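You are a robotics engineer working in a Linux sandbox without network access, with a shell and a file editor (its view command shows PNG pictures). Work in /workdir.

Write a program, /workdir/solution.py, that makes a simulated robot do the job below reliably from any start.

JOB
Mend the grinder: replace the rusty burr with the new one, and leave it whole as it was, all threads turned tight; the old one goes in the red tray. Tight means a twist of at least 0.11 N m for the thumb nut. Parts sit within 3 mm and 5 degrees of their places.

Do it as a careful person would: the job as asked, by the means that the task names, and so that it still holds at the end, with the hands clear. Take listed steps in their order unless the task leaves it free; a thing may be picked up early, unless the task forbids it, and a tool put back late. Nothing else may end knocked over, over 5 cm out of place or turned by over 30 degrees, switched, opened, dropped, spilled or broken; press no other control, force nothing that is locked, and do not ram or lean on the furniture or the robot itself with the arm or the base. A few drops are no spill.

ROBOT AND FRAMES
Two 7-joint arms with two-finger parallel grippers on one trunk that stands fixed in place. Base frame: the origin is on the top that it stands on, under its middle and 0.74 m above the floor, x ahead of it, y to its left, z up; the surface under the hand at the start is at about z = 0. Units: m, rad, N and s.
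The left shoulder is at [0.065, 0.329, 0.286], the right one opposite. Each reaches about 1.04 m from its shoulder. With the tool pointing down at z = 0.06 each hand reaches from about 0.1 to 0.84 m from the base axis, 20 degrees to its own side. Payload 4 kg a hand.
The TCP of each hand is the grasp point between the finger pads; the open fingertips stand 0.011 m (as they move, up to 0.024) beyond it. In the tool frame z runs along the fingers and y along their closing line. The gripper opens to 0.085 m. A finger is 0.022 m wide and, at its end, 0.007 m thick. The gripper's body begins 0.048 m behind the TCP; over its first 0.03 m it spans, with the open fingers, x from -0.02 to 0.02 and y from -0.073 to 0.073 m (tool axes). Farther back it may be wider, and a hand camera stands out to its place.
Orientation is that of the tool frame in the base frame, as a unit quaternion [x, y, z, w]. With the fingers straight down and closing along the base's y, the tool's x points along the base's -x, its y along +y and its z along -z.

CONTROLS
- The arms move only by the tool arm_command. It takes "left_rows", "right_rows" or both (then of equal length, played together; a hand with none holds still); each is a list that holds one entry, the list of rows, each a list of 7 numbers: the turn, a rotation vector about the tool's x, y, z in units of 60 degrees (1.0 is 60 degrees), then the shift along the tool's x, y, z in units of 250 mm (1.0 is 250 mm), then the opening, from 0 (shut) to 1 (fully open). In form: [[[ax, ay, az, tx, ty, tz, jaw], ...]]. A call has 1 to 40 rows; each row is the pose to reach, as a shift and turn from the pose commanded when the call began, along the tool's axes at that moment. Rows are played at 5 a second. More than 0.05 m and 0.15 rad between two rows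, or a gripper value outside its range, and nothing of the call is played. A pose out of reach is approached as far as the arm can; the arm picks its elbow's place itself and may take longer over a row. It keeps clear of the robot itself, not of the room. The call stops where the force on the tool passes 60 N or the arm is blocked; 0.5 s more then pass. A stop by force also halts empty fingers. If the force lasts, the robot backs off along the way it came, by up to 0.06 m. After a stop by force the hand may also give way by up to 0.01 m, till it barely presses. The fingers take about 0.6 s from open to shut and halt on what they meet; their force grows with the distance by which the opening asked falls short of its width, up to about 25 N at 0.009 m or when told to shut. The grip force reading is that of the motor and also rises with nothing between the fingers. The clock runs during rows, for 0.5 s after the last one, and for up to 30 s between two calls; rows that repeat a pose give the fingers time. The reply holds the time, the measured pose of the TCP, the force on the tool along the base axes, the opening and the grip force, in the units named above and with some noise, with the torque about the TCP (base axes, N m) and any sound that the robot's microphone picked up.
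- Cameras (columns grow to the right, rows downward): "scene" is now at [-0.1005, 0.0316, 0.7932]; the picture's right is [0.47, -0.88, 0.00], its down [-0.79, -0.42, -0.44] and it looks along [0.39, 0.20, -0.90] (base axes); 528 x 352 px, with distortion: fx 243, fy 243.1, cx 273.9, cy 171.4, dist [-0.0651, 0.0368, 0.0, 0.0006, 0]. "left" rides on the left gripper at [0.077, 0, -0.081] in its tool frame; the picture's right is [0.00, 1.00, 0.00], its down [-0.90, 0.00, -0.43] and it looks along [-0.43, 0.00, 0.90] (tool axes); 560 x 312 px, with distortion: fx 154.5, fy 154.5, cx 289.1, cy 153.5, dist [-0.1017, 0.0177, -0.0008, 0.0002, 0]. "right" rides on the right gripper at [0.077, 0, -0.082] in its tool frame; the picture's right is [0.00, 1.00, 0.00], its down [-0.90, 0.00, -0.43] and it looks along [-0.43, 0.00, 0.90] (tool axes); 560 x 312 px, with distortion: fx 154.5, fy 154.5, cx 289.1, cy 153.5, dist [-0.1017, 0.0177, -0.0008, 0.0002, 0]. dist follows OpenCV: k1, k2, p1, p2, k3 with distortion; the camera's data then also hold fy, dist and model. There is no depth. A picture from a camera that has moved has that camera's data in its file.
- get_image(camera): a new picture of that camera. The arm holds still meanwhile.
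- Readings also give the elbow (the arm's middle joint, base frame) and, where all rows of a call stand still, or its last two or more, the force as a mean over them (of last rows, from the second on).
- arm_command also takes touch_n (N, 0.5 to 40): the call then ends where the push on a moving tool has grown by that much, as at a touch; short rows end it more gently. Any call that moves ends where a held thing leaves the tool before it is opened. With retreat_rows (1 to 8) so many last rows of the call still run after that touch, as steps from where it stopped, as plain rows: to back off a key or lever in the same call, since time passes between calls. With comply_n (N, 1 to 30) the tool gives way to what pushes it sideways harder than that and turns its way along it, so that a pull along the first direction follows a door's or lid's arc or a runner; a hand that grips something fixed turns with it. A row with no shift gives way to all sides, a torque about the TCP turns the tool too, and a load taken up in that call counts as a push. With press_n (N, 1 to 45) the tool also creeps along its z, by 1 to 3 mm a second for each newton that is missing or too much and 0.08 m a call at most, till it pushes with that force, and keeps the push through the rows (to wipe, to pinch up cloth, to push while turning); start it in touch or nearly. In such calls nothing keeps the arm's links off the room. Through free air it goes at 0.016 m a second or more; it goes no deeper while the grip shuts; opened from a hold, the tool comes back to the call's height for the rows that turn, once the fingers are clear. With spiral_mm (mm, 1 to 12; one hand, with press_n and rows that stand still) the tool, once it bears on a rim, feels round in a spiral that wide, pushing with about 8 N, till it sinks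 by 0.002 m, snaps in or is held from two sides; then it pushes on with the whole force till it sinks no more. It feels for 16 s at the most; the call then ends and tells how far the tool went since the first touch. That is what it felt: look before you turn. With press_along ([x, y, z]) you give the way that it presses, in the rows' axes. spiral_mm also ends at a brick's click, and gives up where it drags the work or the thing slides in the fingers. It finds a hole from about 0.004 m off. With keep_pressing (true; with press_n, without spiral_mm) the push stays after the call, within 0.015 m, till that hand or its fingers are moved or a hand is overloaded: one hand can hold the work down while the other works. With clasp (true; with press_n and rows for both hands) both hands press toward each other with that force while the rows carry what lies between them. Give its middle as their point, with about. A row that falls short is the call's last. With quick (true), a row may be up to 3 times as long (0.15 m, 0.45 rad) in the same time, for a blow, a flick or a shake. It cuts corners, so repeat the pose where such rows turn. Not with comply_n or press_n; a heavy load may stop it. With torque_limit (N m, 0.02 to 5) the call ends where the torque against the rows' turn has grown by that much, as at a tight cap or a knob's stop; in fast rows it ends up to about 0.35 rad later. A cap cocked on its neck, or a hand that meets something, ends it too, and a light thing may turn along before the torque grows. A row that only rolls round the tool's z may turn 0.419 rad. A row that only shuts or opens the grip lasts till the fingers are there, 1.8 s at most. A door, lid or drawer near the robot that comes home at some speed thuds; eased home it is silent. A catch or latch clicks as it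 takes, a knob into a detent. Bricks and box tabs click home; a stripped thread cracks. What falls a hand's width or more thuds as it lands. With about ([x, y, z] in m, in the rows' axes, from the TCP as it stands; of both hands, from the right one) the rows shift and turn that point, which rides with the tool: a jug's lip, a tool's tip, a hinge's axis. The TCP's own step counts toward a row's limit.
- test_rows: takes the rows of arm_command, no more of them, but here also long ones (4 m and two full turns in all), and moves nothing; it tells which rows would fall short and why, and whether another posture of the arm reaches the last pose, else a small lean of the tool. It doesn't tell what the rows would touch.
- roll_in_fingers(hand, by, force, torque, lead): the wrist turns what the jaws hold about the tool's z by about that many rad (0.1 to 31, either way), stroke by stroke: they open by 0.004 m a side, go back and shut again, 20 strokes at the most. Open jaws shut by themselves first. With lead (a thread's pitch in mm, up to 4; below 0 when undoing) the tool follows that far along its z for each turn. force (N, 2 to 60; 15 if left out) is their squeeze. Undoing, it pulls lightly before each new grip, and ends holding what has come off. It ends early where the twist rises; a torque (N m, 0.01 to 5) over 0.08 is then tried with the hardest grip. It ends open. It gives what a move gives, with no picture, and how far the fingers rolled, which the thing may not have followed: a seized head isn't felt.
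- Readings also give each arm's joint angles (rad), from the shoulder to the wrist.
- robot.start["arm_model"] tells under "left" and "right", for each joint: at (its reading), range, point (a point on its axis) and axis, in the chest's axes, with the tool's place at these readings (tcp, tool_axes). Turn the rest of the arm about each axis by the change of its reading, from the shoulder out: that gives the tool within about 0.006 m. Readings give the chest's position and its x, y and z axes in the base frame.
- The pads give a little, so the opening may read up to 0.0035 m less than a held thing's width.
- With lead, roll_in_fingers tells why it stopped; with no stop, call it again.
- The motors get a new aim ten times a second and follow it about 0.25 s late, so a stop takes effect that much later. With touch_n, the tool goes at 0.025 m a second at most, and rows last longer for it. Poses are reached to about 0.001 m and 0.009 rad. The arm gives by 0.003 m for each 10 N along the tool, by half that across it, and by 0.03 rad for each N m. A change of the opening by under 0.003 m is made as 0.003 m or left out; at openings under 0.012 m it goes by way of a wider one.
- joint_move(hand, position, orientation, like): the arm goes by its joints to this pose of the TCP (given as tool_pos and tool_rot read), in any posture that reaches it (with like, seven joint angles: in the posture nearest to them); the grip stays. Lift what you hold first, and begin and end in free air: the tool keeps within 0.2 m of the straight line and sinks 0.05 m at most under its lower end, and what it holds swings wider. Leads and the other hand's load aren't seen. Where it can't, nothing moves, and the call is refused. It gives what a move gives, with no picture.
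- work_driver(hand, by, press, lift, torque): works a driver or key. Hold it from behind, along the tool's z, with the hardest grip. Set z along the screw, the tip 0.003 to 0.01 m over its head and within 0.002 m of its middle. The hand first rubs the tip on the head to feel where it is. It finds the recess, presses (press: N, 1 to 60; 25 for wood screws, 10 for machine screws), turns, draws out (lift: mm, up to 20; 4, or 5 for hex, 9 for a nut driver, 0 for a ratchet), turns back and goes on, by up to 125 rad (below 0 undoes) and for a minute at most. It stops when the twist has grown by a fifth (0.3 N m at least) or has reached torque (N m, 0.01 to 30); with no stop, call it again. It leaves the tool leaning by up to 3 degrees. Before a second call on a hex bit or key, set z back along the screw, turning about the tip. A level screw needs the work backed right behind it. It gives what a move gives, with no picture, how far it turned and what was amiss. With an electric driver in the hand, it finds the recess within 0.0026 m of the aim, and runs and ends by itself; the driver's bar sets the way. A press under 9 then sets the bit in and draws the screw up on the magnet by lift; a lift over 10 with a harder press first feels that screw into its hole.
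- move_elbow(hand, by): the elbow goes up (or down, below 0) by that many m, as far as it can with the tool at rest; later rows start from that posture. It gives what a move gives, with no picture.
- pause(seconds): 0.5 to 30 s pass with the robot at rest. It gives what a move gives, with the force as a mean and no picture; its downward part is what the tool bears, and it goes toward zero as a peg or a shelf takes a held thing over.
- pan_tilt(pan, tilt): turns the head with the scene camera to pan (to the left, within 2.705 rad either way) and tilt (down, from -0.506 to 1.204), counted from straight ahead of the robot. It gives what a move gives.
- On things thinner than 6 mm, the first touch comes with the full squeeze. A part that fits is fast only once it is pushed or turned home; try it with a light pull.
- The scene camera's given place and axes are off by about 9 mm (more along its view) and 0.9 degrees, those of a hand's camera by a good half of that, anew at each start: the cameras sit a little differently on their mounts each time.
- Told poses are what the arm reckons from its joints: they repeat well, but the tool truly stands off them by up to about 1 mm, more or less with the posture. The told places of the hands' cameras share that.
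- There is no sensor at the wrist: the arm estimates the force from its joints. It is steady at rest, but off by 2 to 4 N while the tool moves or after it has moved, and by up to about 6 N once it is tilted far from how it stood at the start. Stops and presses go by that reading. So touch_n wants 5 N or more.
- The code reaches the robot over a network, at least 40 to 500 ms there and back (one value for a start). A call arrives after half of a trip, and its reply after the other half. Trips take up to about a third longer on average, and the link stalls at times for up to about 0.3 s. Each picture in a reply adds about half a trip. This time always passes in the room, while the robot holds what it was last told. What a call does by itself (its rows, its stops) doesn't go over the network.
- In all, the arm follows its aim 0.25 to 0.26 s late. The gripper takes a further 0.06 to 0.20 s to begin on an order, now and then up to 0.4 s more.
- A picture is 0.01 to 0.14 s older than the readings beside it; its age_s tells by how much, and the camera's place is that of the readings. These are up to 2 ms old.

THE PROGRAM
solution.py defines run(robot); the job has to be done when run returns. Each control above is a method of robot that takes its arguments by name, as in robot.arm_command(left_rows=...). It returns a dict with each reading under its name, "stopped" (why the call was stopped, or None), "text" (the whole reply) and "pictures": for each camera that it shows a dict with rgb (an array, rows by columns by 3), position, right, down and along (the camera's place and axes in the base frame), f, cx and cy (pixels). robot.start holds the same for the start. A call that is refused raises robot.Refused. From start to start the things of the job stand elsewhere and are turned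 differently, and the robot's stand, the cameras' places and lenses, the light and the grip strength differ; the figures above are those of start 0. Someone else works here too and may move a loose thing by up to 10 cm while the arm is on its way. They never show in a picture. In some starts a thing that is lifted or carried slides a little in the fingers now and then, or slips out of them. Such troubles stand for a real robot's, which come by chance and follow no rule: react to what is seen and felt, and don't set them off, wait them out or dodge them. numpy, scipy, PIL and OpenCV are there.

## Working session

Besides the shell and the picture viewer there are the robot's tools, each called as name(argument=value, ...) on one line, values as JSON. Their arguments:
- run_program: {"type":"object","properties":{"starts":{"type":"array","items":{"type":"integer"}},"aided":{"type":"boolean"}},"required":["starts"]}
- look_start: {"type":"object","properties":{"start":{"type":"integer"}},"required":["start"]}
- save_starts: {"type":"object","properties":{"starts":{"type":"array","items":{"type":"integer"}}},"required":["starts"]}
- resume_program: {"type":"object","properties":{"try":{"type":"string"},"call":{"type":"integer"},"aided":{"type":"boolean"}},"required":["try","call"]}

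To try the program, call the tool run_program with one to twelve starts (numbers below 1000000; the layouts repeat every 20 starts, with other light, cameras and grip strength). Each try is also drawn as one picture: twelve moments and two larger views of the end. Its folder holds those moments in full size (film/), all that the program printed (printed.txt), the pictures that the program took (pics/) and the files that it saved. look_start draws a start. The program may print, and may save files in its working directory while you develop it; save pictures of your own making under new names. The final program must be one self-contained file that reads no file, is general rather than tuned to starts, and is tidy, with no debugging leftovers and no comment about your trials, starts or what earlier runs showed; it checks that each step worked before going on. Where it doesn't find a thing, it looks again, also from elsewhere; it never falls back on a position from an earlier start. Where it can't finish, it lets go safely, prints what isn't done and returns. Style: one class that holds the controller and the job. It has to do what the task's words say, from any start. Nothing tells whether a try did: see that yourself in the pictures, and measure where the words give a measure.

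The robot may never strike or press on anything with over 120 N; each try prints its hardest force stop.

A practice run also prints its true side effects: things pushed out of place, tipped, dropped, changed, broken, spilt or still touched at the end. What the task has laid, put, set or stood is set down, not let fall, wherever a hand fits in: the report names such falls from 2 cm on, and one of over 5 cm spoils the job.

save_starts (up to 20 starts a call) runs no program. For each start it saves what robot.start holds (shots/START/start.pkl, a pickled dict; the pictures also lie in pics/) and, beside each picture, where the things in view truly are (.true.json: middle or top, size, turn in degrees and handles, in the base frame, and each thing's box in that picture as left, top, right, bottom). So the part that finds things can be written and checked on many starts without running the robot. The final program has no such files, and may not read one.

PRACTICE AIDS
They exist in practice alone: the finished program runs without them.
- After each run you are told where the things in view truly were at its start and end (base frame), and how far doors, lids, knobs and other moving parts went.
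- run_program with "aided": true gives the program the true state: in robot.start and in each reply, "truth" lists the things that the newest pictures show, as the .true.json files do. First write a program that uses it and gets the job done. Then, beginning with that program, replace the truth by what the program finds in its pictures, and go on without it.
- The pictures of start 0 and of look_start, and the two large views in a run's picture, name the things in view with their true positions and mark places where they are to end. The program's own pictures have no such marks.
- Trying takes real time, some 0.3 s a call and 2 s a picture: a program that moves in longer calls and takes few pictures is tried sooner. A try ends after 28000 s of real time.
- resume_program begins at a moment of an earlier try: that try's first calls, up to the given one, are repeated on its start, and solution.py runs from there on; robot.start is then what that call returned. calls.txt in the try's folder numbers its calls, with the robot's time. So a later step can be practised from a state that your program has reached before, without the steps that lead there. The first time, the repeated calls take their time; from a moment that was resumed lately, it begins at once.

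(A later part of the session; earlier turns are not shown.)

View /workdir/pics/d_nut.png

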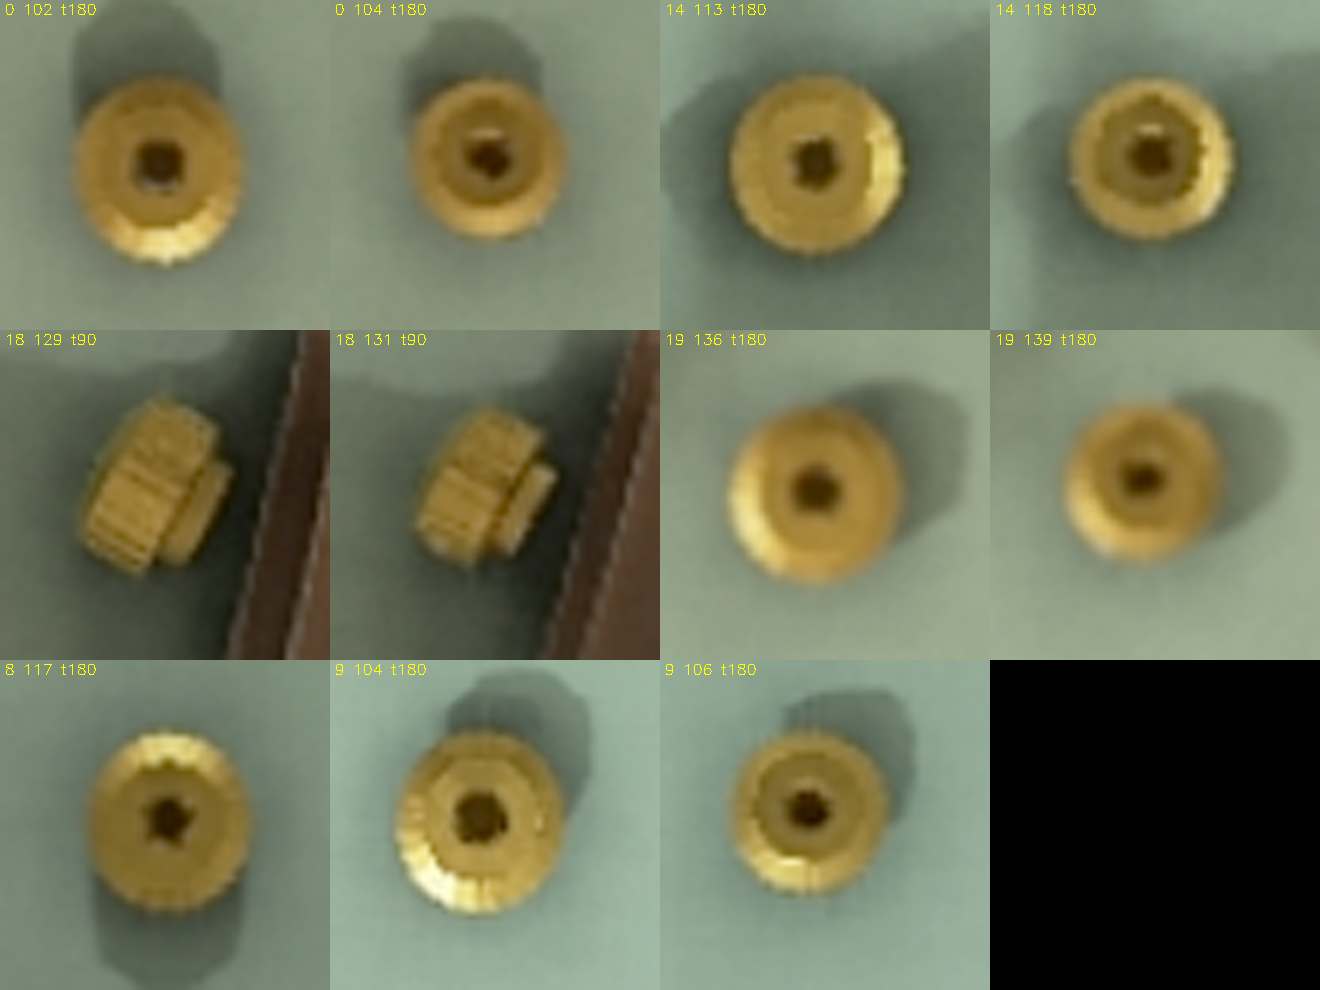

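View /workdir/pics/d_crank.png

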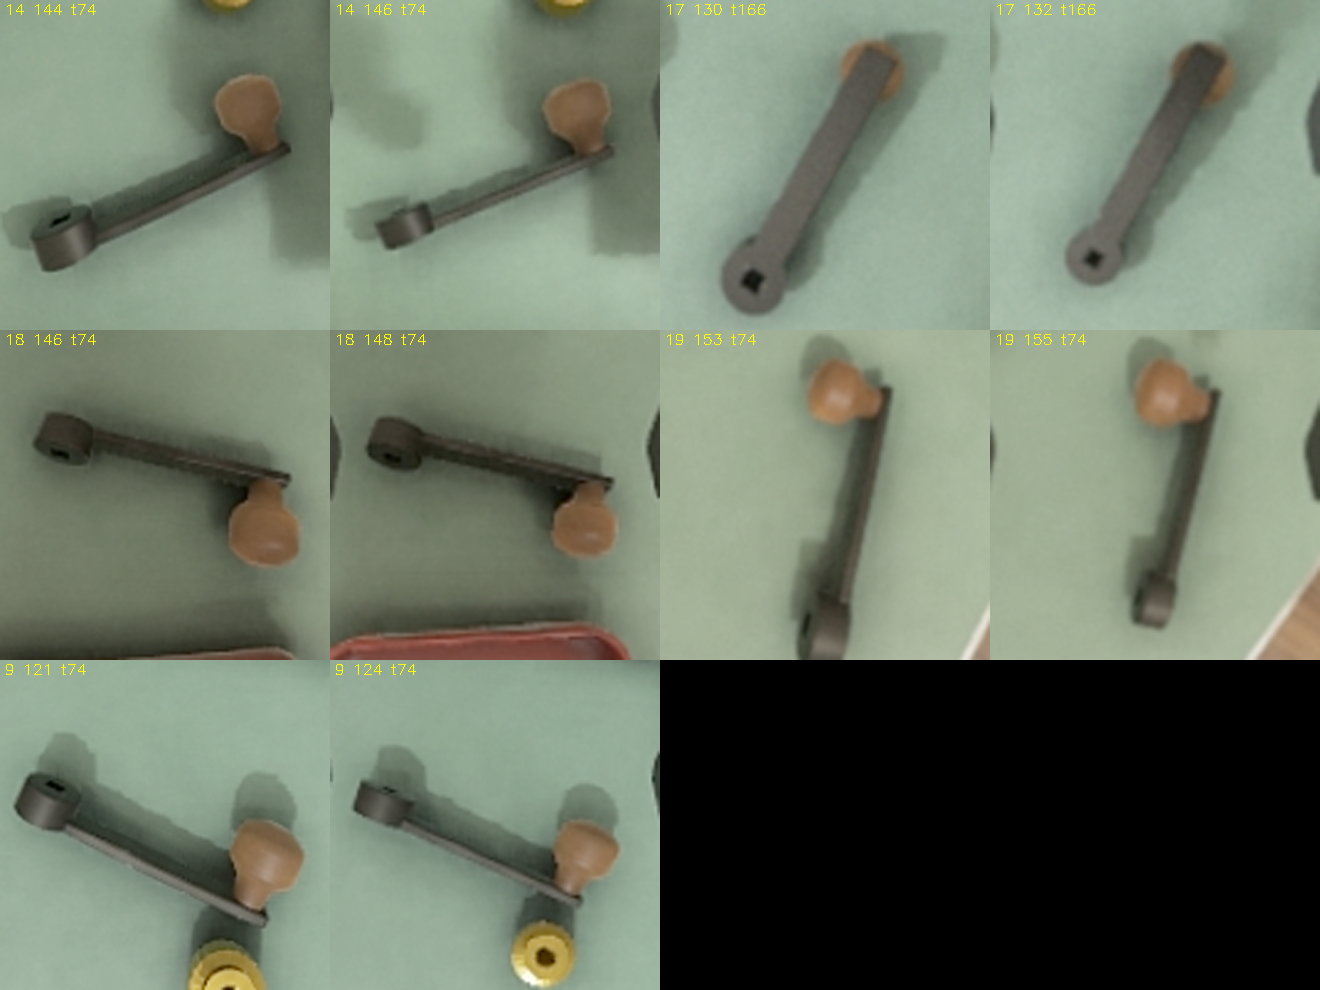

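View /workdir/pics/d_burr.png

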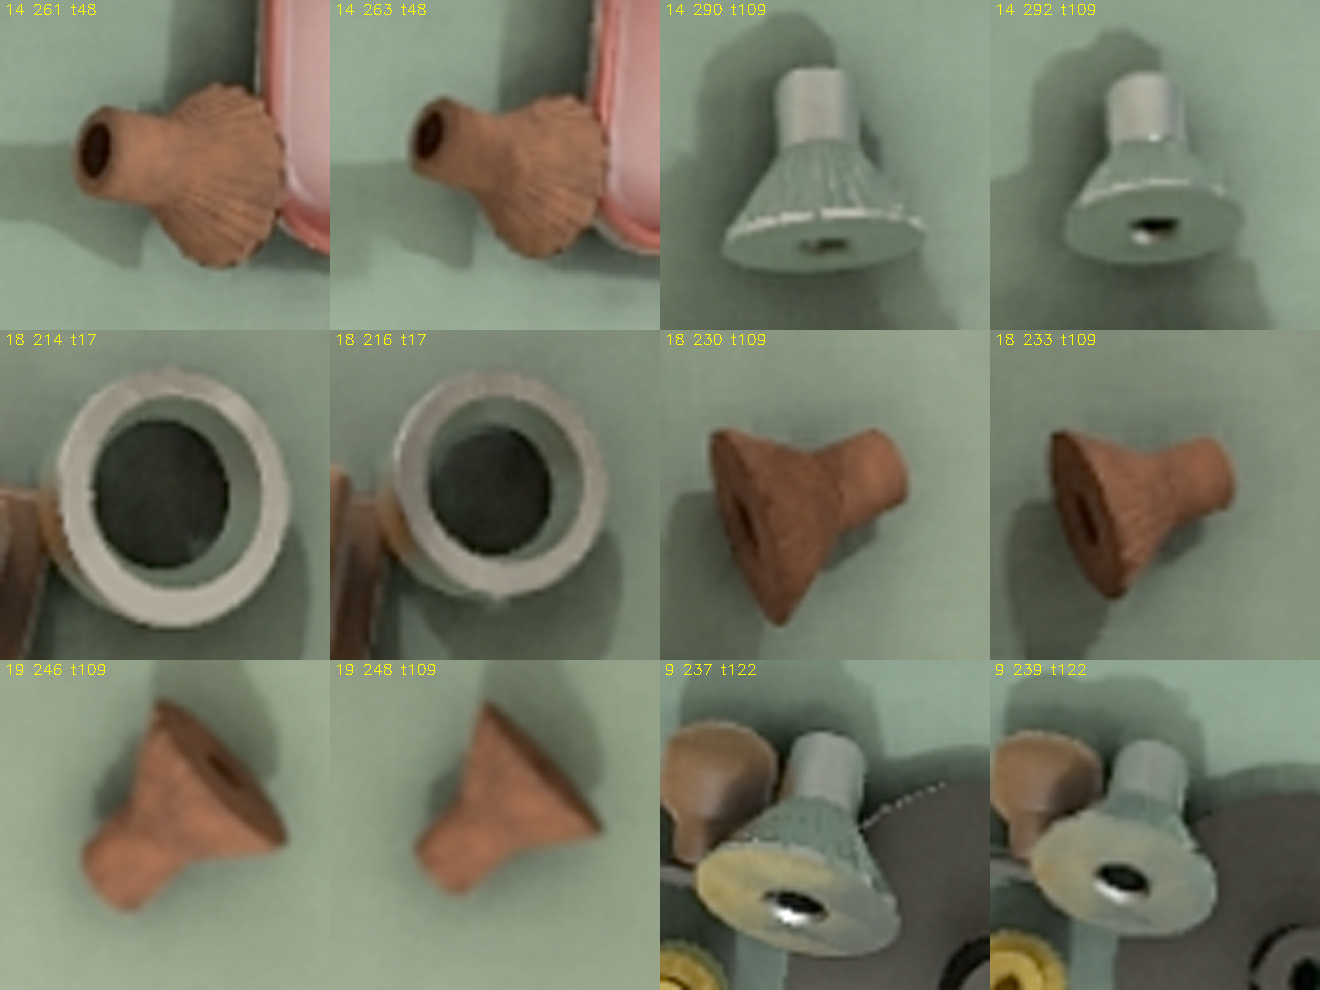

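View /workdir/pics/d_hop.png

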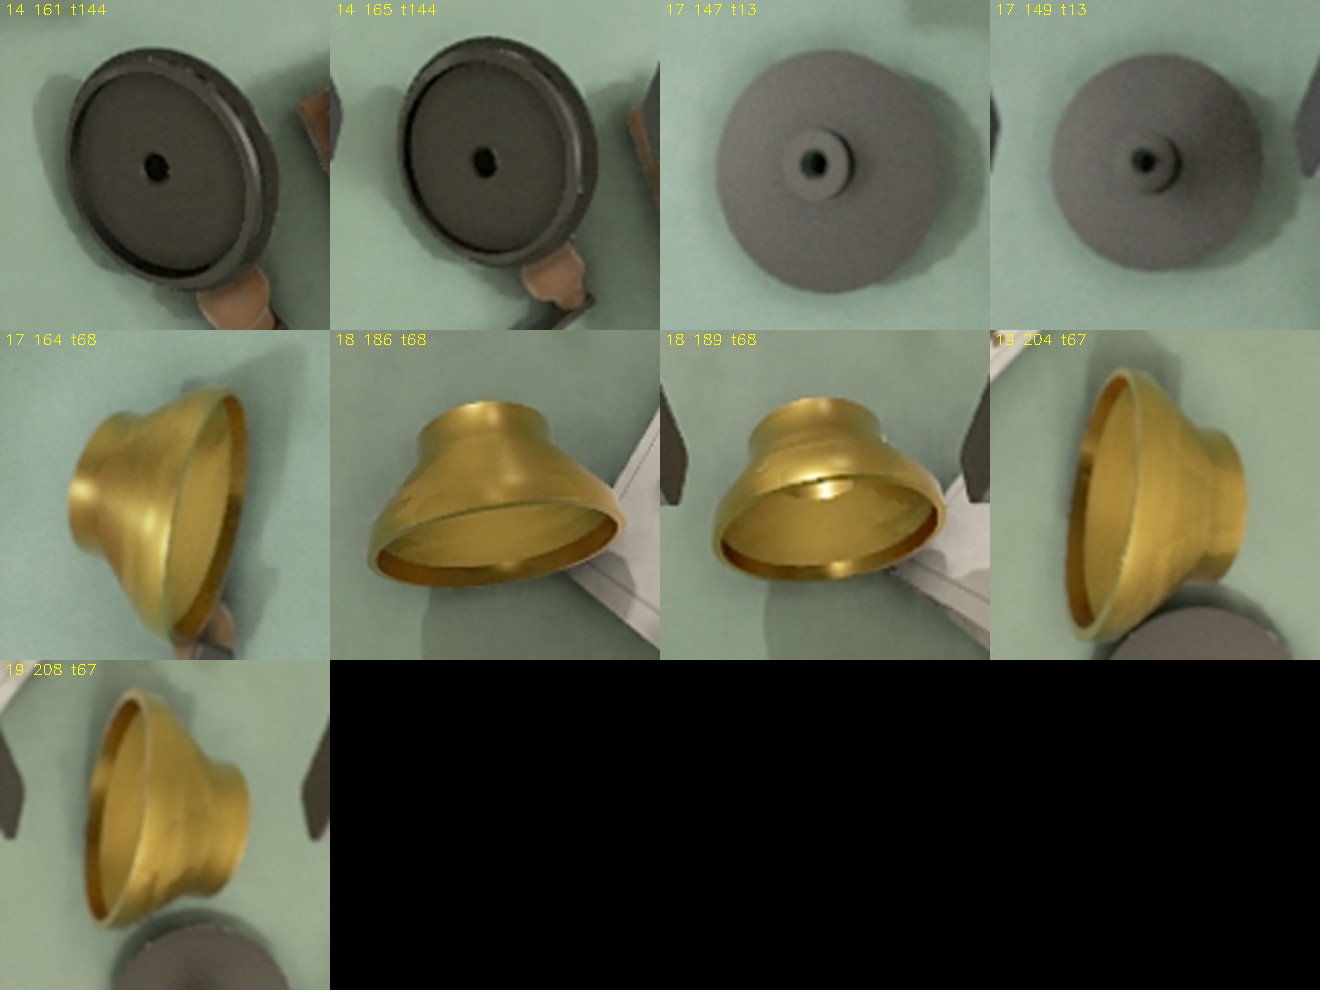

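```bash
cd /workdir; for f in runs/0{19,20,21}_start*/log.txt; do if grep -q "> recover" $f; then echo "== $f"; grep -B4 -A0 "> recover" $f | cut -c1-260; grep -A25 "> recover" $f | grep "PART\|shows" | cut -c1-150; fi; done
```

```text
== runs/020_start11/log.txt
 517.5     @ [0.3764 0.0698 0.026  3.6718 0.    ] ok F [-0.4  0.6  1.6] gap 0.0231 j3 -0.15   
 517.5 > build_in (crank) 
 517.5 > put_on (crank, 0.1360) 
 517.5 > locate_mill (crank) 
 519.8 > recover (crank) 
== runs/020_start14/log.txt
 632.1     @ [ 0.2788 -0.2246  0.0543  5.219   0.5236] ok F [ 2.1 -1.4 -0.1] gap 0.0176 j3 -0.18   
 632.1 > build_in (new burr) 
 632.1 > put_on (new burr, 0.0620) 
 632.1 > locate_mill (new burr) 
 633.4 > recover (new burr) 
--
 671.7     @ [ 0.282  -0.217   0.0497  2.0119  0.5236] ok F [1.8 0.8 0.2] gap 0.0176 j3 0.14   
 671.7 > build_in (new burr) 
 671.7 > put_on (new burr, 0.0620) 
 671.7 > locate_mill (new burr) 
 677.2 > recover (new burr) 
 664.0   PART new burr [ 0.2846 -0.2223  5.2143] err mm [ 0.6 -0.3] tilt 0 deg -66.2
 690.3   PART new burr [0.2243 0.0173 4.2819] err mm [-0.7 -0.7] tilt 0 deg 106.3
== runs/020_start6/log.txt
 274.3     @ [0.4568 0.2199 0.0988 3.6675 0.5236] ok F [-0.9  0.8  1.6] gap 0.0664 j3 0.77   
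 274.3   < lower -0.0002
 276.3     @ [0.4566 0.2202 0.0987 3.6675 0.5236] ok F [-0.2  1.3  1.2] gap 0.0500 j3 0.76   
 276.3 > pull_off (ring burr) 
 277.9 > recover (ring burr) 
 282.3   < shows_on_mill True
== runs/020_start8/log.txt
 196.7 > pull_off (crank) 
 198.4     @ [ 0.3741 -0.0848  0.1897  3.7691  0.    ] ok F [-0.8 -0.6 -2.7] gap 0.0233 j3 0.46   
 198.4 > lay_aside (crank) 
 198.4   < free_spot ([ 0.1607 -0.0479  1.1002], 1.1002)
 204.1 > recover (crank) 
== runs/021_start14/log.txt
 414.4   < lower 0.0004
 415.8     @ [0.4235 0.3275 0.0506 3.4086 0.5236] ok F [ 1.2  0.8 -0.2] gap 0.0176 q [ 1.26  1.12  0.08  0.96  0.51  0.82 -1.28]   
 415.8   < free_spot ([0.46  0.35  3.787], 3.7870)
 417.8     @ [0.424  0.3273 0.192  3.4096 0.5224] NO F [ 1.6 -1.3 -1. ] gap 0.0000 q [ 1.24  0.96  0.03  0.82  0.45  1.09 -1.12] goal [0.4031 0.3175 0.15   3.787  0.5236] stopped in row 4 (right hand): the held thing left the tool; the commanded pose is now th
 417.8 > recover (rusty burr) 
 424.7   PART rusty burr [0.423  0.3074 3.4096] err mm [ 0.  -0.6] tilt 0 deg -11.6
== runs/021_start18/log.txt
 192.0   < lower 0.0002
 193.2     @ [0.3971 0.1154 0.0273 6.2691 0.    ] ok F [-1.1  0.2  1.1] gap 0.0272 q [ 0.88  0.9  -0.07  1.42  0.08  0.83  2.15]   
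 193.2   < free_spot ([0.4    0.13   6.0793], 6.0793)
 195.3     @ [ 0.3966  0.1145  0.1882  6.2692 -0.002 ] NO F [-1.4  0.5  0.6] gap 0.0000 q [ 0.87  0.68 -0.09  1.26  0.06  1.2   2.16] goal [0.3904 0.0708 0.127  6.0793 0.    ] stopped in row 5 (right hand): the held thing left the tool; the commanded pose is n
 195.3 > recover (thumb nut) 
 203.1   PART thumb nut [0.3986 0.1714 6.2692] err mm [ 0.6 -0.6] tilt 180 deg 126.2
```

```bash
cd /workdir; tail -32 runs/021_start0/log.txt | cut -c1-330; echo; awk '/DROP hopper/{f=1} f' runs/021_start17/log.txt | cut -c1-300 | head -14; grep choose runs/021_start*/log.txt | cut -c1-140
```

```text
 256.5   unpoised at 0 of 9 [0.4242 0.2156 0.3646 4.0404 0.0992] 0.9
 256.5 > swing_to ([0.3408 0.1417 0.216  3.7127 0.    ]) 
 256.5   < joint_move False
 256.5     @ [0.4242 0.2156 0.3646 4.0404 0.0992] NO F [ 2.  -0.6 -0.4] gap 0.0232 q [ 1.02  1.    1.57  0.03 -1.54  2.04 -0.08] goal [0.3408 0.1417 0.366  3.7127 0.    ]  right joints allow a turn about the tool's z of: [0.0, 0.0]
 256.5 > swing_to ([0.3825 0.1787 0.2903 3.8765 0.0496]) 
 256.5   < joint_move False
 256.5     @ [0.4242 0.2156 0.3646 4.0404 0.0992] NO F [ 2.  -0.6 -0.4] gap 0.0232 q [ 1.02  1.    1.57  0.03 -1.54  2.04 -0.08] goal [0.3825 0.1787 0.366  3.8765 0.0496]  right joints allow a turn about the tool's z of: [0.0, 0.0]
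 256.5   unpoised at 0 of 9 [0.4242 0.2156 0.3646 4.0404 0.0992] 0.9
 256.5 > swing_to ([0.3408 0.1417 0.216  3.7127 0.    ]) 
 256.5   < joint_move False
 256.5     @ [0.4242 0.2156 0.3646 4.0404 0.0992] NO F [ 2.  -0.6 -0.4] gap 0.0232 q [ 1.02  1.    1.57  0.03 -1.54  2.04 -0.08] goal [0.3408 0.1417 0.366  3.7127 0.    ]  right joints allow a turn about the tool's z of: [0.0, 0.0]
 256.5 > swing_to ([0.3825 0.1787 0.2903 3.8765 0.0496]) 
 256.5   < joint_move False
 256.5     @ [0.4242 0.2156 0.3646 4.0404 0.0992] NO F [ 2.  -0.6 -0.4] gap 0.0232 q [ 1.02  1.    1.57  0.03 -1.54  2.04 -0.08] goal [0.3825 0.1787 0.366  3.8765 0.0496]  right joints allow a turn about the tool's z of: [0.0, 0.0]
 256.5   unpoised at 0 of 9 [0.4242 0.2156 0.3646 4.0404 0.0992] 0.9
 256.5 > swing_to ([0.3408 0.1417 0.216  3.7127 0.    ]) 
 256.5   < joint_move False
 256.5     @ [0.4242 0.2156 0.3646 4.0404 0.0992] NO F [ 2.  -0.6 -0.4] gap 0.0232 q [ 1.02  1.    1.57  0.03 -1.54  2.04 -0.08] goal [0.3408 0.1417 0.366  3.7127 0.    ]  right joints allow a turn about the tool's z of: [0.0, 0.0]
 256.5 > swing_to ([0.3825 0.1787 0.2903 3.8765 0.0496]) 
 256.5   < joint_move False
 256.5     @ [0.4242 0.2156 0.3646 4.0404 0.0992] NO F [ 2.  -0.6 -0.4] gap 0.0232 q [ 1.02  1.    1.57  0.03 -1.54  2.04 -0.08] goal [0.3825 0.1787 0.366  3.8765 0.0496]  right joints allow a turn about the tool's z of: [0.0, 0.0]
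 256.5   unpoised at 0 of 9 [0.4242 0.2156 0.3646 4.0404 0.0992] 0.9
 256.5 > swing_to ([0.3408 0.1417 0.216  3.7127 0.    ]) 
 256.5   < joint_move False
 256.5     @ [0.4242 0.2156 0.3646 4.0404 0.0992] NO F [ 2.  -0.6 -0.4] gap 0.0232 q [ 1.02  1.    1.57  0.03 -1.54  2.04 -0.08] goal [0.3408 0.1417 0.366  3.7127 0.    ]  right joints allow a turn about the tool's z of: [0.0, 0.0]
 256.5 > swing_to ([0.3825 0.1787 0.2903 3.8765 0.0496]) 
 256.5   < joint_move False
 256.5     @ [0.4242 0.2156 0.3646 4.0404 0.0992] NO F [ 2.  -0.6 -0.4] gap 0.0232 q [ 1.02  1.    1.57  0.03 -1.54  2.04 -0.08] goal [0.3825 0.1787 0.366  3.8765 0.0496]  right joints allow a turn about the tool's z of: [0.0, 0.0]
 274.2     @ [0.4238 0.2129 0.0258 4.0418 0.0859] NO F [-0.6  0.6  0.6] gap 0.0232 q [ 1.47  1.39  1.43  1.13 -1.39  1.45  0.55] goal [0.4242 0.2156 0.016  4.0404 0.0992] stopped in row 9 (right hand): the force on the tool changed by as much as was asked; the commanded pose now lies on the row's line, as far along as the tool g
 275.5     @ [0.4239 0.213  0.0257 4.0418 0.0859] ok F [-0.4  1.1  0. ] gap 0.0352 q [ 1.47  1.39  1.43  1.13 -1.39  1.45  0.55]   
 277.6     @ [0.4227 0.2131 0.3005 4.0418 0.0859] ok F [ 0.2  0.4 -0.9] gap 0.0352 q [ 1.3   1.04  1.52  0.61 -1.23  1.88  0.27]   
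 277.6 end; cpu 11 right

 318.0 DROP hopper 0 tilt 68 z [-0.023, 0.094] off 42
 318.0 TRUTH {'name': 'mill hopper', 'centre': [0.257, 0.03, 0.036], 'size': [0.09, 0.09, 0.045], 'yaw': -14.0, 'tilt': 68, 'foot_top_z': [-0.023, 0.094]}
 321.9     @ [0.216  0.0943 0.1021 2.1403 0.    ] ok F [0.3 0.8 1.4] gap 0.0848 q [ 1.06  0.31  0.09  2.33 -0.05  0.51  0.08]   
 321.9   look left here [0.216  0.0943 0.1021 2.1403 0.    ] joints [ 1.06  0.31  0.09  2.33 -0.05  0.51  0.08]
 321.9   unpoised at 8 of 11 [0.257  0.03   0.1525 2.1403 0.5   ] 0.9
 321.9 > swing_to ([0.257  0.03   0.09   2.1403 0.5   ]) 
 326.1     @ [0.2158 0.0941 0.3652 2.1403 0.    ] ok F [-0.4  1.3  1.4] gap 0.0848 q [ 1.05 -0.08  0.06  1.74  0.01  1.47  0.01]   
 328.7   < joint_move False
 328.7     @ [0.2488 0.0414 0.3519 2.138  0.3462] NO F [-0.6  0.5  0.7] gap 0.0848 q [ 1.03 -0.17  0.04  1.92  0.    1.04  0.01] goal [0.257  0.03   0.365  2.1403 0.5   ] stopped (left hand): the arm was blocked (upper arm on something outside); the commanded pose is now the measured one the left up
 328.7 WARN the left upper arm leant on something, up to 65 N
 328.7 > swing_to ([0.2529 0.0357 0.2209 2.1391 0.4231]) 
 331.1   < joint_move True
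 331.1     @ [0.2533 0.036  0.2549 2.1391 0.4231] ok F [0.1 1.7 1.7] gap 0.0848 q [ 1.01 -0.1   0.04  2.23 -0.01  0.59  0.03]   
 331.1 WARN the left upper arm leant on something, up to 6 N
runs/021_start0/log.txt:   0.0   < choose_hand {'left': np.float64(22.07131549312427), 'right': np.float64(8.531322360891059)}
runs/021_start11/log.txt:   0.0   < choose_hand {'left': np.float64(6.342446780698973), 'right': np.float64(5.011496937524006)}
runs/021_start12/log.txt:   0.0   < choose_hand {'left': np.float64(4.772546810714434), 'right': np.float64(3.015142475590417)}
runs/021_start13/log.txt:   0.0   < choose_hand {'left': np.float64(3.227374774642633), 'right': np.float64(3.650185801888592)}
runs/021_start14/log.txt:   0.0   < choose_hand {'left': np.float64(18.172552641663632), 'right': np.float64(5.158720245082208)}
runs/021_start16/log.txt:   0.0   < choose_hand {'left': np.float64(22.95573058043655), 'right': np.float64(140.72199332469268)}
runs/021_start17/log.txt:   0.0   < choose_hand {'left': np.float64(1.0358123134518413), 'right': np.float64(3.691752822646252)}
runs/021_start18/log.txt:   0.0   < choose_hand {'left': np.float64(6.230209262107426), 'right': np.float64(3.4928827656248878)}
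runs/021_start19/log.txt:   0.0   < choose_hand {'left': np.float64(3.0132159207059614), 'right': np.float64(0.3777382324586895)}
runs/021_start5/log.txt:   0.0   < choose_hand {'left': np.float64(3.969734339139645), 'right': np.float64(5.457795490771421)}
runs/021_start8/log.txt:   0.0   < choose_hand {'left': np.float64(1.5067266333106513), 'right': np.float64(4.757032453044302)}
runs/021_start9/log.txt:   0.0   < choose_hand {'left': np.float64(2.7069284411623795), 'right': np.float64(0.762099379758706)}
```

```bash
cd /workdir; cat t2.py; cat col.py | head -30; awk '/DROP thumb nut 1/{f=1} f' runs/021_start8/log.txt | cut -c1-260 | head -24
```

```text
import pickle,sys,time,numpy as np,cv2
from main import *
import main, kin; kin.np=np; kin.cv2=cv2; kin.math=math; kin.Rot=Rotation
from col import truth
np.set_printoptions(precision=3,suppress=True,linewidth=200)
ims=[]
for s in range(20):
    st=pickle.load(open(f'shots/{s}/start.pkl','rb')); T=truth(s)
    m=GrinderMender(Record(start=st)); t=time.time()
    m.survey(); t1=time.time()-t
    sc={k:[round(float(m.search(v,mk,(0.4,0,0),span=0.75,step=0.004)[1]),2) for v in m.views] for k,mk in (('g',MILL_MARKS),('r',TRAY_MARKS[RED]),('b',TRAY_MARKS[BLUE]))}
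    m.mill[2]=math.radians(T['coffee grinder']['yaw'])
    e=m.choose_hand()
    print(s,'%.1fs'%t1,m.mill[:2]-T['coffee grinder']['centre'][:2],m.trays[BLUE][:2]-T['new burr']['centre'][:2],m.trays[RED][:2],sc,{k:round(float(v),1) for k,v in e.items()})
    im=np.zeros(MAP_SHAPE+(3,),np.uint8)+60; im[m.free>0]=(0,120,0); im[m.to_leaflet==0]=(255,255,255); im[m.to_wall==0]=(200,120,120)
    im=cv2.resize(im,None,fx=2.5,fy=2.5,interpolation=cv2.INTER_NEAREST)
    px=lambda p:(int((p[1]-MAP_CORNER[1])*250),int((p[0]-MAP_CORNER[0])*250))
    out=[]
    for part in m.parts[:5]:
        y,c=m.best_yaw(part,m.mill,part.seat); m.held=part
        sp,yaw=m.free_spot(part); c2=m.effort(part,sp,0.0,np.array([yaw]),m.posts())[0]; part.pose=sp; part.z=0; m.held=None
        out.append('%s %.1f/%.1f sp %.1f/%.1f'%(part.name[:3],y-m.easy_yaw(m.mill),c,yaw-m.easy_yaw(sp),c2))
    print('    ',m.hand,*out,'red %.1f blue %.1f'%(m.best_yaw(m.rusty,m.trays[RED],0)[1],m.best_yaw(m.new,m.trays[BLUE],0)[1]),'stroke',m.stroke_range()-m.easy_yaw(m.mill),'cal',np.array([x[3] for x in m.calibration_stances()])-m.easy_yaw(m.mill),sep=' | ')
    for x,y,r,h in m.posts(): cv2.circle(im,px((x,y)),int(r*250),(0,255,255) if h<0.1 else (0,0,255),1)
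    cv2.circle(im,px(m.arms[m.hand].shoulder),8,(255,0,255),-1)
    im=im[::-1,::-1].copy(); cv2.putText(im,str(s),(5,25),0,0.8,(0,0,0),2); ims.append(im)
    A=kin.Arm(st,m.hand)
    for part in (m.nut,m.ring):
        g=m.gripping(part,m.mill,part.seat,m.easy_yaw(m.mill)+1.0); q=A.ik(g[:3],tool_axes(g)); 
        if q is not None and np.abs(q-m.posture(g)[0]).max()>0.15: print('  IK',q,m.posture(g)[0])
    q=np.random.uniform(-1,1,7); assert np.abs(A.fk(q)[0]-m.forward(m.arms[m.hand],q)[0]).max()<0.002
cv2.imwrite('pics/m1.png',np.vstack([np.hstack(ims[i:i+4]) for i in range(0,20,4)]))
import pickle,json,numpy as np,cv2
def proj(c,P):
    R=np.array([c['right'],c['down'],c['along']]); q=(np.asarray(P,float)-c['position'])@R.T
    x,y=q[...,0]/q[...,2],q[...,1]/q[...,2]; r=x*x+y*y; k1,k2,p1,p2,k3=c['dist']; s=1+r*(k1+r*(k2+r*k3))
    return np.stack([c['cx']+c['f']*(x*s+2*p1*x*y+p2*(r+2*x*x)),c['cy']+c['fy']*(y*s+p1*(r+2*y*y)+2*p2*x*y)],-1)
def truth(s):
    T={}
    for cam in ('scene','left','right'):
        d=json.load(open(f'shots/{s}/pics/000_{cam}.true.json'))
        for t in (d if isinstance(d,list) else d['things']): T[t['name']]=t
    return T
if __name__=='__main__':
  print(open('shots/0/pics/000_scene.true.json').read()[:700])
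  for s in range(20):
    st=pickle.load(open(f'shots/{s}/start.pkl','rb')); T=truth(s)
    print(s,{k:T[k]['centre'][:2] for k in ('red tray','new burr') if k in T})
    for cam in ('scene','left','right'):
        c=st['pictures'][cam]; im=c['rgb']
        def at(P):
            u=proj(c,P).round().astype(int); u=u[(u[:,0]>=0)&(u[:,0]<im.shape[1])&(u[:,1]>=0)&(u[:,1]<im.shape[0])]
            return np.median(im[u[:,1],u[:,0]],0).astype(int) if len(u) else None
        a=np.linspace(0,6.28,40); C=np.c_[np.cos(a),np.sin(a),0*a]
        g=np.array(T['coffee grinder']['centre'])*[1,1,0]
        o=['mat',at(g+0.17*C),'wood',at(g+0.06*C+[0,0,0.062]),'cov',at(g+0.03*C+[0,0,0.122]),'nut',at(g+0.004*C+[0,0,0.167])]
        if 'red tray' in T: o+=['red',at(np.array(T['red tray']['centre'])+0.035*C)]
        o+=['blue',at(np.array(T['new burr']['centre'])*[1,1,0.2]+0.045*C)]
        print('   ',cam[0],*o)
 218.6 DROP thumb nut 1 tilt 180 z [0.0, 0.019] off 88
 218.6 TRUTH {'name': 'thumb nut', 'centre': [0.132, -0.224, 0.01], 'size': [0.027, 0.027, 0.019], 'yaw': 156.0, 'tilt': 180, 'foot_top_z': [0.0, 0.019]}
 223.0     @ [ 0.0719 -0.1774  0.1034  2.4952  0.    ] ok F [-1.6  0.  -0.3] gap 0.0852 q [ 1.67  0.68  0.21  1.58 -0.17  0.89 -0.76]   
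 223.0   look left here [ 0.0719 -0.1774  0.1034  2.4952  0.    ] joints [ 1.67  0.68  0.21  1.58 -0.17  0.89 -0.76]
 223.0   unpoised at 5 of 11 [ 0.117  -0.2124  0.215   2.4952  0.375 ] 0.9
 223.0 > swing_to ([ 0.132  -0.224   0.09    2.4952  0.5   ]) 
 226.2     @ [ 0.0714 -0.1777  0.2538  2.4952  0.    ] ok F [ 0.2 -1.   0.1] gap 0.0852 q [ 1.69  0.52  0.24  1.35 -0.12  1.29 -0.8 ]   
 226.2   < joint_move False
 226.2     @ [ 0.0714 -0.1777  0.2538  2.4968  0.    ] NO F [ 0.2 -1.   0.1] gap 0.0852 q [ 1.69  0.52  0.24  1.35 -0.12  1.29 -0.8 ] goal [ 0.132  -0.224   0.255   2.4952  0.5   ]  left joints allow a turn about the tool's z of: [4.712, -2.618]
 226.2 > swing_to ([ 0.1017 -0.2009  0.1719  2.496   0.25  ]) 
 226.2   < joint_move False
 226.2     @ [ 0.0714 -0.1777  0.2538  2.4968  0.    ] NO F [ 0.2 -1.   0.1] gap 0.0852 q [ 1.69  0.52  0.24  1.35 -0.12  1.29 -0.8 ] goal [ 0.1017 -0.2009  0.255   2.496   0.25  ]  left joints allow a turn about the tool's z of: [4.712, -2.618]
 226.2   unpoised at 4 of 10 [ 0.1169 -0.2124  0.215   2.4956  0.375 ] 0.9
 226.2 > swing_to ([ 0.132  -0.224   0.09    2.4952  0.5   ]) 
 226.2   < joint_move False
 226.2     @ [ 0.0714 -0.1777  0.2538  2.4968  0.    ] NO F [ 0.2 -1.   0.1] gap 0.0852 q [ 1.69  0.52  0.24  1.35 -0.12  1.29 -0.8 ] goal [ 0.132  -0.224   0.255   2.4952  0.5   ]  left joints allow a turn about the tool's z of: [4.712, -2.618]
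 226.2 > swing_to ([ 0.1017 -0.2009  0.1719  2.496   0.25  ]) 
 226.2   < joint_move False
 226.2     @ [ 0.0714 -0.1777  0.2538  2.4968  0.    ] NO F [ 0.2 -1.   0.1] gap 0.0852 q [ 1.69  0.52  0.24  1.35 -0.12  1.29 -0.8 ] goal [ 0.1017 -0.2009  0.255   2.496   0.25  ]  left joints allow a turn about the tool's z of: [4.712, -2.618]
 226.2   unpoised at 4 of 10 [ 0.1169 -0.2124  0.215   2.4956  0.375 ] 0.9
 226.2 > swing_to ([ 0.132  -0.224   0.09    2.4952  0.5   ]) 
 226.2   < joint_move False
 226.2     @ [ 0.0714 -0.1777  0.2538  2.4968  0.    ] NO F [ 0.2 -1.   0.1] gap 0.0852 q [ 1.69  0.52  0.24  1.35 -0.12  1.29 -0.8 ] goal [ 0.132  -0.224   0.255   2.4952  0.5   ]  left joints allow a turn about the tool's z of: [4.712, -2.618]
 226.2 > swing_to ([ 0.1017 -0.2009  0.1719  2.496   0.25  ]) 
```

```bash
cd /workdir; sed -i '/m.forward/d' t2.py; python3 t2.py | cut -c1-330
```

```text
0 1.2s [0. 0.] [ 0.009 -0.004] [0.248 0.476] {'g': [0.78, 0.8, 0.85], 'r': [0.98, 0.9, 0.62], 'b': [0.9, 0.93, 1.0]} {'left': 16.4, 'right': 7.8}
     | right | thu 0.0/0.0 sp -0.4/0.0 | cra -0.3/0.0 sp -1.1/0.0 | cov 0.0/0.0 sp 0.4/0.0 | hop 0.0/0.0 sp 1.2/0.2 | rin 0.6/0.0 sp 0.8/0.2 | red 4.1 blue 3.0 | stroke | [-2.5  2.5] | cal | [ 1.7 -0.1 -1.9  0.6 -0.1]
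1 1.1s [0.005 0.004] [0.007 0.007] [0.832 0.072] {'g': [0.86, 0.41, 0.89], 'r': [0.91, 0.94, 0.94], 'b': [1.01, 1.01, 1.01]} {'left': 3.2, 'right': 16.9}
     | left | thu 0.0/0.0 sp 0.0/0.0 | cra 0.8/0.0 sp 0.7/0.0 | cov 0.0/0.0 sp 0.4/0.0 | hop 0.0/0.0 sp -0.4/0.2 | rin -0.6/0.0 sp 0.8/0.0 | red 0.0 blue 0.9 | stroke | [-2.5  2.5] | cal | [ 1.9 -0.3 -2.3 -0.6 -0.3]
2 1.1s [-0.001  0.009] [0.007 0.002] [0.324 0.312] {'g': [0.78, 0.28, 0.88], 'r': [1.0, 0.82, 0.98], 'b': [0.99, 0.94, 1.0]} {'left': 2.6, 'right': 2.1}
     | right | thu 0.0/0.0 sp -0.8/0.0 | cra 0.1/0.0 sp 0.0/0.1 | cov 0.0/0.0 sp -1.2/0.3 | hop 0.0/0.0 sp 0.0/0.0 | rin 1.0/0.0 sp 1.6/0.1 | red 0.0 blue 1.3 | stroke | [-2.5  2.5] | cal | [ 2.1 -0.1 -2.1  1.  -0.1]
3 1.1s [0.017 0.006] [-0.015 -0.003] [0.176 0.012] {'g': [0.84, 0.87, 0.89], 'r': [0.49, 0.89, 0.97], 'b': [0.38, 0.99, 0.96]} {'left': 1.2, 'right': 0.6}
     | right | thu 0.0/0.0 sp 0.0/0.0 | cra -0.0/0.0 sp -0.7/0.2 | cov 0.0/0.0 sp -0.4/0.0 | hop 0.0/0.0 sp 0.4/0.0 | rin -0.8/0.0 sp -0.8/0.1 | red 0.3 blue 0.0 | stroke | [-2.5  2.5] | cal | [ 2.3  0.1 -1.9 -0.8  0.1]
4 1.0s [0.012 0.004] [-0.006  0.   ] [0.216 0.28 ] {'g': [0.26, 0.33, 0.87], 'r': [0.73, 0.07, 0.99], 'b': [0.98, 0.99, 0.99]} {'left': 8.3, 'right': 5.3}
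     | right | thu 0.0/0.0 sp 1.2/0.0 | cra 0.2/0.0 sp 0.0/0.0 | cov -0.2/0.0 sp 0.0/0.0 | hop -0.4/0.0 sp 0.8/0.0 | rin 1.4/0.4 sp 1.6/0.1 | red 0.0 blue 2.2 | stroke | [-2.5  2.5] | cal | [ 2.1  0.1 -2.1  1.4  0.1]
5 1.1s [-0.012  0.009] [-0.017  0.006] [0.272 0.308] {'g': [0.35, 0.38, 0.87], 'r': [0.96, 0.95, 0.99], 'b': [0.87, 0.85, 1.0]} {'left': 3.9, 'right': 5.4}
     | left | thu 0.0/0.0 sp -0.4/0.0 | cra 0.1/0.0 sp 0.7/0.4 | cov 0.0/0.0 sp -1.6/0.2 | hop 0.0/0.0 sp -0.4/0.1 | rin -1.0/0.0 sp -1.2/0.3 | red 3.2 blue 0.0 | stroke | [-2.5  2.5] | cal | [ 2.1  0.1 -2.1 -1.   0.1]
6 1.1s [-0.004  0.   ] [-0.002  0.003] [0.784 0.076] {'g': [0.87, 0.78, 0.83], 'r': [0.67, 0.98, 0.97], 'b': [0.35, 0.2, 1.0]} {'left': 4.9, 'right': 24.1}
     | left | thu 0.0/0.0 sp 0.8/0.0 | cra 0.2/0.0 sp 0.4/0.0 | cov 0.0/0.0 sp 1.2/0.0 | hop 0.0/0.0 sp 0.8/0.0 | rin 0.8/0.0 sp 0.4/0.0 | red 0.0 blue 2.0 | stroke | [-2.5  2.5] | cal | [ 2.1 -0.1 -2.1  0.8 -0.1]
7 1.1s [-0.005  0.006] [0.001 0.005] [0.736 0.108] {'g': [0.85, 0.71, 0.84], 'r': [0.81, 0.87, 0.75], 'b': [1.0, 1.0, 1.0]} {'left': 5.7, 'right': 10.8}
     | left | thu 0.0/0.0 sp 0.4/0.0 | cra -0.1/0.0 sp -0.7/0.1 | cov 0.0/0.0 sp 1.2/0.2 | hop 0.0/0.0 sp 0.0/0.0 | rin -0.8/0.0 sp 0.0/0.0 | red 2.1 blue 1.2 | stroke | [-2.5  2.5] | cal | [ 1.9 -0.3 -2.3 -0.8 -0.3]
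8 1.0s [-0.013 -0.001] [-0.007 -0.009] [0.34  0.296] {'g': [0.82, 0.83, 0.83], 'r': [1.0, 0.86, 1.0], 'b': [0.83, 0.75, 0.99]} {'left': 1.6, 'right': 4.7}
     | left | thu 0.0/0.0 sp 0.0/0.0 | cra -1.6/0.1 sp 0.7/0.1 | cov 0.0/0.0 sp -0.4/0.2 | hop 0.0/0.0 sp 1.6/0.3 | rin -0.8/0.0 sp 0.8/0.1 | red 1.4 blue 0.0 | stroke | [-2.5  2.5] | cal | [ 2.1 -0.1 -2.1 -0.8 -0.1]
9 1.1s [-0.005 -0.003] [ 0.022 -0.019] [0.724 0.112] {'g': [0.4, 0.87, 0.86], 'r': [0.91, 0.92, 0.88], 'b': [0.99, 1.01, 1.01]} {'left': 2.7, 'right': 0.8}
     | right | thu 0.0/0.0 sp 0.0/0.0 | cra -0.7/0.0 sp 0.0/0.0 | cov 0.0/0.0 sp -1.2/0.3 | hop 0.0/0.0 sp -0.8/0.7 | rin -0.6/0.0 sp -0.8/0.1 | red 0.6 blue 0.1 | stroke | [-2.5  2.5] | cal | [ 1.7  0.1 -1.7 -0.6  0.1]
10 1.1s [0.    0.008] [-0.005 -0.003] [0.32 0.28] {'g': [0.61, 0.85, 0.87], 'r': [0.75, 0.99, 0.97], 'b': [0.72, 1.0, 1.0]} {'left': 1.8, 'right': 2.4}
     | left | thu 0.0/0.0 sp 0.4/0.0 | cra -1.0/0.0 sp 0.7/0.3 | cov 0.0/0.0 sp -0.4/0.1 | hop 0.0/0.0 sp -0.8/0.1 | rin -0.8/0.0 sp 0.0/0.0 | red 1.7 blue 0.0 | stroke | [-2.5  2.5] | cal | [ 2.1  0.1 -2.1 -0.8  0.1]
11 1.1s [ 0.007 -0.011] [ 0.005 -0.01 ] [0.22  0.224] {'g': [0.34, 0.34, 0.87], 'r': [0.73, 0.63, 0.99], 'b': [0.92, 0.9, 0.99]} {'left': 6.3, 'right': 5.0}
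     | right | thu 0.0/0.0 sp 0.8/0.0 | cra 0.8/0.0 sp -0.4/0.0 | cov 0.0/0.0 sp 0.4/0.0 | hop 0.0/0.0 sp 0.0/0.0 | rin 1.2/0.2 sp 1.6/0.1 | red 0.0 blue 3.4 | stroke | [-2.5  2.5] | cal | [ 2.1  0.1 -2.1  1.2  0.1]
12 1.0s [0.   0.01] [0.005 0.005] [0.232 0.236] {'g': [0.81, 0.83, 0.83], 'r': [1.0, 0.99, 0.99], 'b': [0.98, 0.99, 0.96]} {'left': 4.8, 'right': 3.0}
     | right | thu 0.0/0.0 sp -0.4/0.0 | cra 0.6/0.0 sp 0.0/0.2 | cov 0.0/0.0 sp -0.8/0.0 | hop -0.4/0.0 sp 0.0/0.0 | rin -0.8/0.0 sp 1.2/0.1 | red 0.0 blue 2.9 | stroke | [-2.5  2.5] | cal | [ 2.1 -0.1 -2.1 -0.8 -0.1]
13 1.1s [0.004 0.016] [0.005 0.006] [0.284 0.308] {'g': [0.85, 0.8, 0.86], 'r': [1.0, 0.97, 0.99], 'b': [0.93, 1.0, 1.0]} {'left': 3.2, 'right': 3.7}
     | left | thu 0.0/0.0 sp -1.2/0.0 | cra 0.1/0.0 sp 0.7/0.1 | cov 0.0/0.0 sp -0.8/0.0 | hop 0.0/0.0 sp 0.0/0.1 | rin -0.8/0.0 sp 0.4/0.0 | red 2.9 blue 0.0 | stroke | [-2.5  2.5] | cal | [ 2.1  0.1 -2.1 -0.8  0.1]
14 1.1s [0.012 0.005] [0.012 0.007] [0.3   0.328] {'g': [0.21, 0.29, 0.86], 'r': [0.99, 0.98, 0.99], 'b': [0.8, 0.94, 1.0]} {'left': 23.0, 'right': 5.7}
     | right | thu 1.4/0.1 sp 0.0/0.0 | cra -0.1/0.7 sp 0.0/0.1 | cov 1.4/0.1 sp 0.4/0.1 | hop -0.4/0.0 sp -0.8/0.0 | rin 0.8/0.0 sp 0.4/0.1 | red 0.0 blue 1.9 | stroke | [-2.5  2.5] | cal | [ 2.1  0.1 -1.9  0.8  0.1]
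15 1.0s [-0.008  0.005] [-0.008 -0.001] [0.232 0.24 ] {'g': [0.82, 0.61, 0.88], 'r': [1.0, 0.98, 0.99], 'b': [0.98, 0.99, 0.89]} {'left': 6.9, 'right': 4.6}
     | right | thu 0.0/0.0 sp 1.2/0.0 | cra -0.5/0.0 sp -1.5/0.2 | cov 0.0/0.0 sp 2.0/1.0 | hop 0.0/0.0 sp 0.4/0.5 | rin 1.0/0.0 sp 0.8/0.1 | red 0.0 blue 4.4 | stroke | [-2.5  2.5] | cal | [ 2.1 -0.1 -2.1  1.  -0.1]
16 1.1s [-0.006 -0.004] [0.004 0.017] [0.204 0.588] {'g': [0.8, 0.83, 0.81], 'r': [0.68, 0.31, 0.07], 'b': [1.0, 1.01, 1.01]} {'left': 15.4, 'right': 136.8}
     | left | thu -1.2/0.4 sp 0.4/0.0 | cra -2.4/2.3 sp 0.0/0.0 | cov -1.2/3.2 sp 1.2/0.3 | hop 1.4/0.1 sp 2.0/0.3 | rin 1.8/2.2 sp -1.2/0.0 | red 1.2 blue 0.2 | stroke | [-2.5  2.5] | cal | [ 2.3  0.9 -1.5  1.8  0.9]
17 1.1s [0.004 0.002] [-0.004 -0.001] [ 0.152 -0.116] {'g': [0.84, 0.89, 0.9], 'r': [0.85, 0.91, 1.0], 'b': [0.59, 0.99, 0.93]} {'left': 1.0, 'right': 3.7}
     | left | thu 0.0/0.0 sp 0.4/0.0 | cra 0.1/0.0 sp -0.7/0.0 | cov 0.0/0.0 sp 0.4/0.0 | hop 0.0/0.0 sp 0.0/0.0 | rin -0.8/0.0 sp 1.2/0.1 | red 0.0 blue 0.3 | stroke | [-2.5  2.5] | cal | [ 2.3  0.3 -1.9 -0.8  0.3]
18 1.1s [-0.023  0.006] [ 0.    -0.007] [0.224 0.296] {'g': [0.86, 0.87, 0.87], 'r': [0.99, 0.99, 0.99], 'b': [0.95, 1.0, 1.0]} {'left': 6.3, 'right': 3.5}
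     | right | thu 0.0/0.0 sp -0.4/0.0 | cra -0.1/0.0 sp 0.4/0.0 | cov 0.0/0.0 sp 0.4/0.0 | hop 0.0/0.0 sp 0.4/0.1 | rin -0.8/0.0 sp -0.4/0.0 | red 0.0 blue 3.3 | stroke | [-2.5  2.5] | cal | [ 2.1  0.1 -2.1 -0.8  0.1]
19 1.0s [-0.009  0.005] [0.015 0.022] [0.696 0.064] {'g': [0.87, 0.84, 0.86], 'r': [0.61, 0.98, 0.92], 'b': [0.4, 0.69, 0.98]} {'left': 3.0, 'right': 0.4}
     | right | thu 0.0/0.0 sp 0.0/0.0 | cra -0.4/0.0 sp -0.7/0.0 | cov 0.0/0.0 sp -0.4/0.0 | hop 0.0/0.0 sp -1.2/0.0 | rin -0.6/0.0 sp -0.4/0.1 | red 0.0 blue 0.3 | stroke | [-2.5  2.5] | cal | [ 1.9 -0.1 -1.9 -0.6 -0.1]
```

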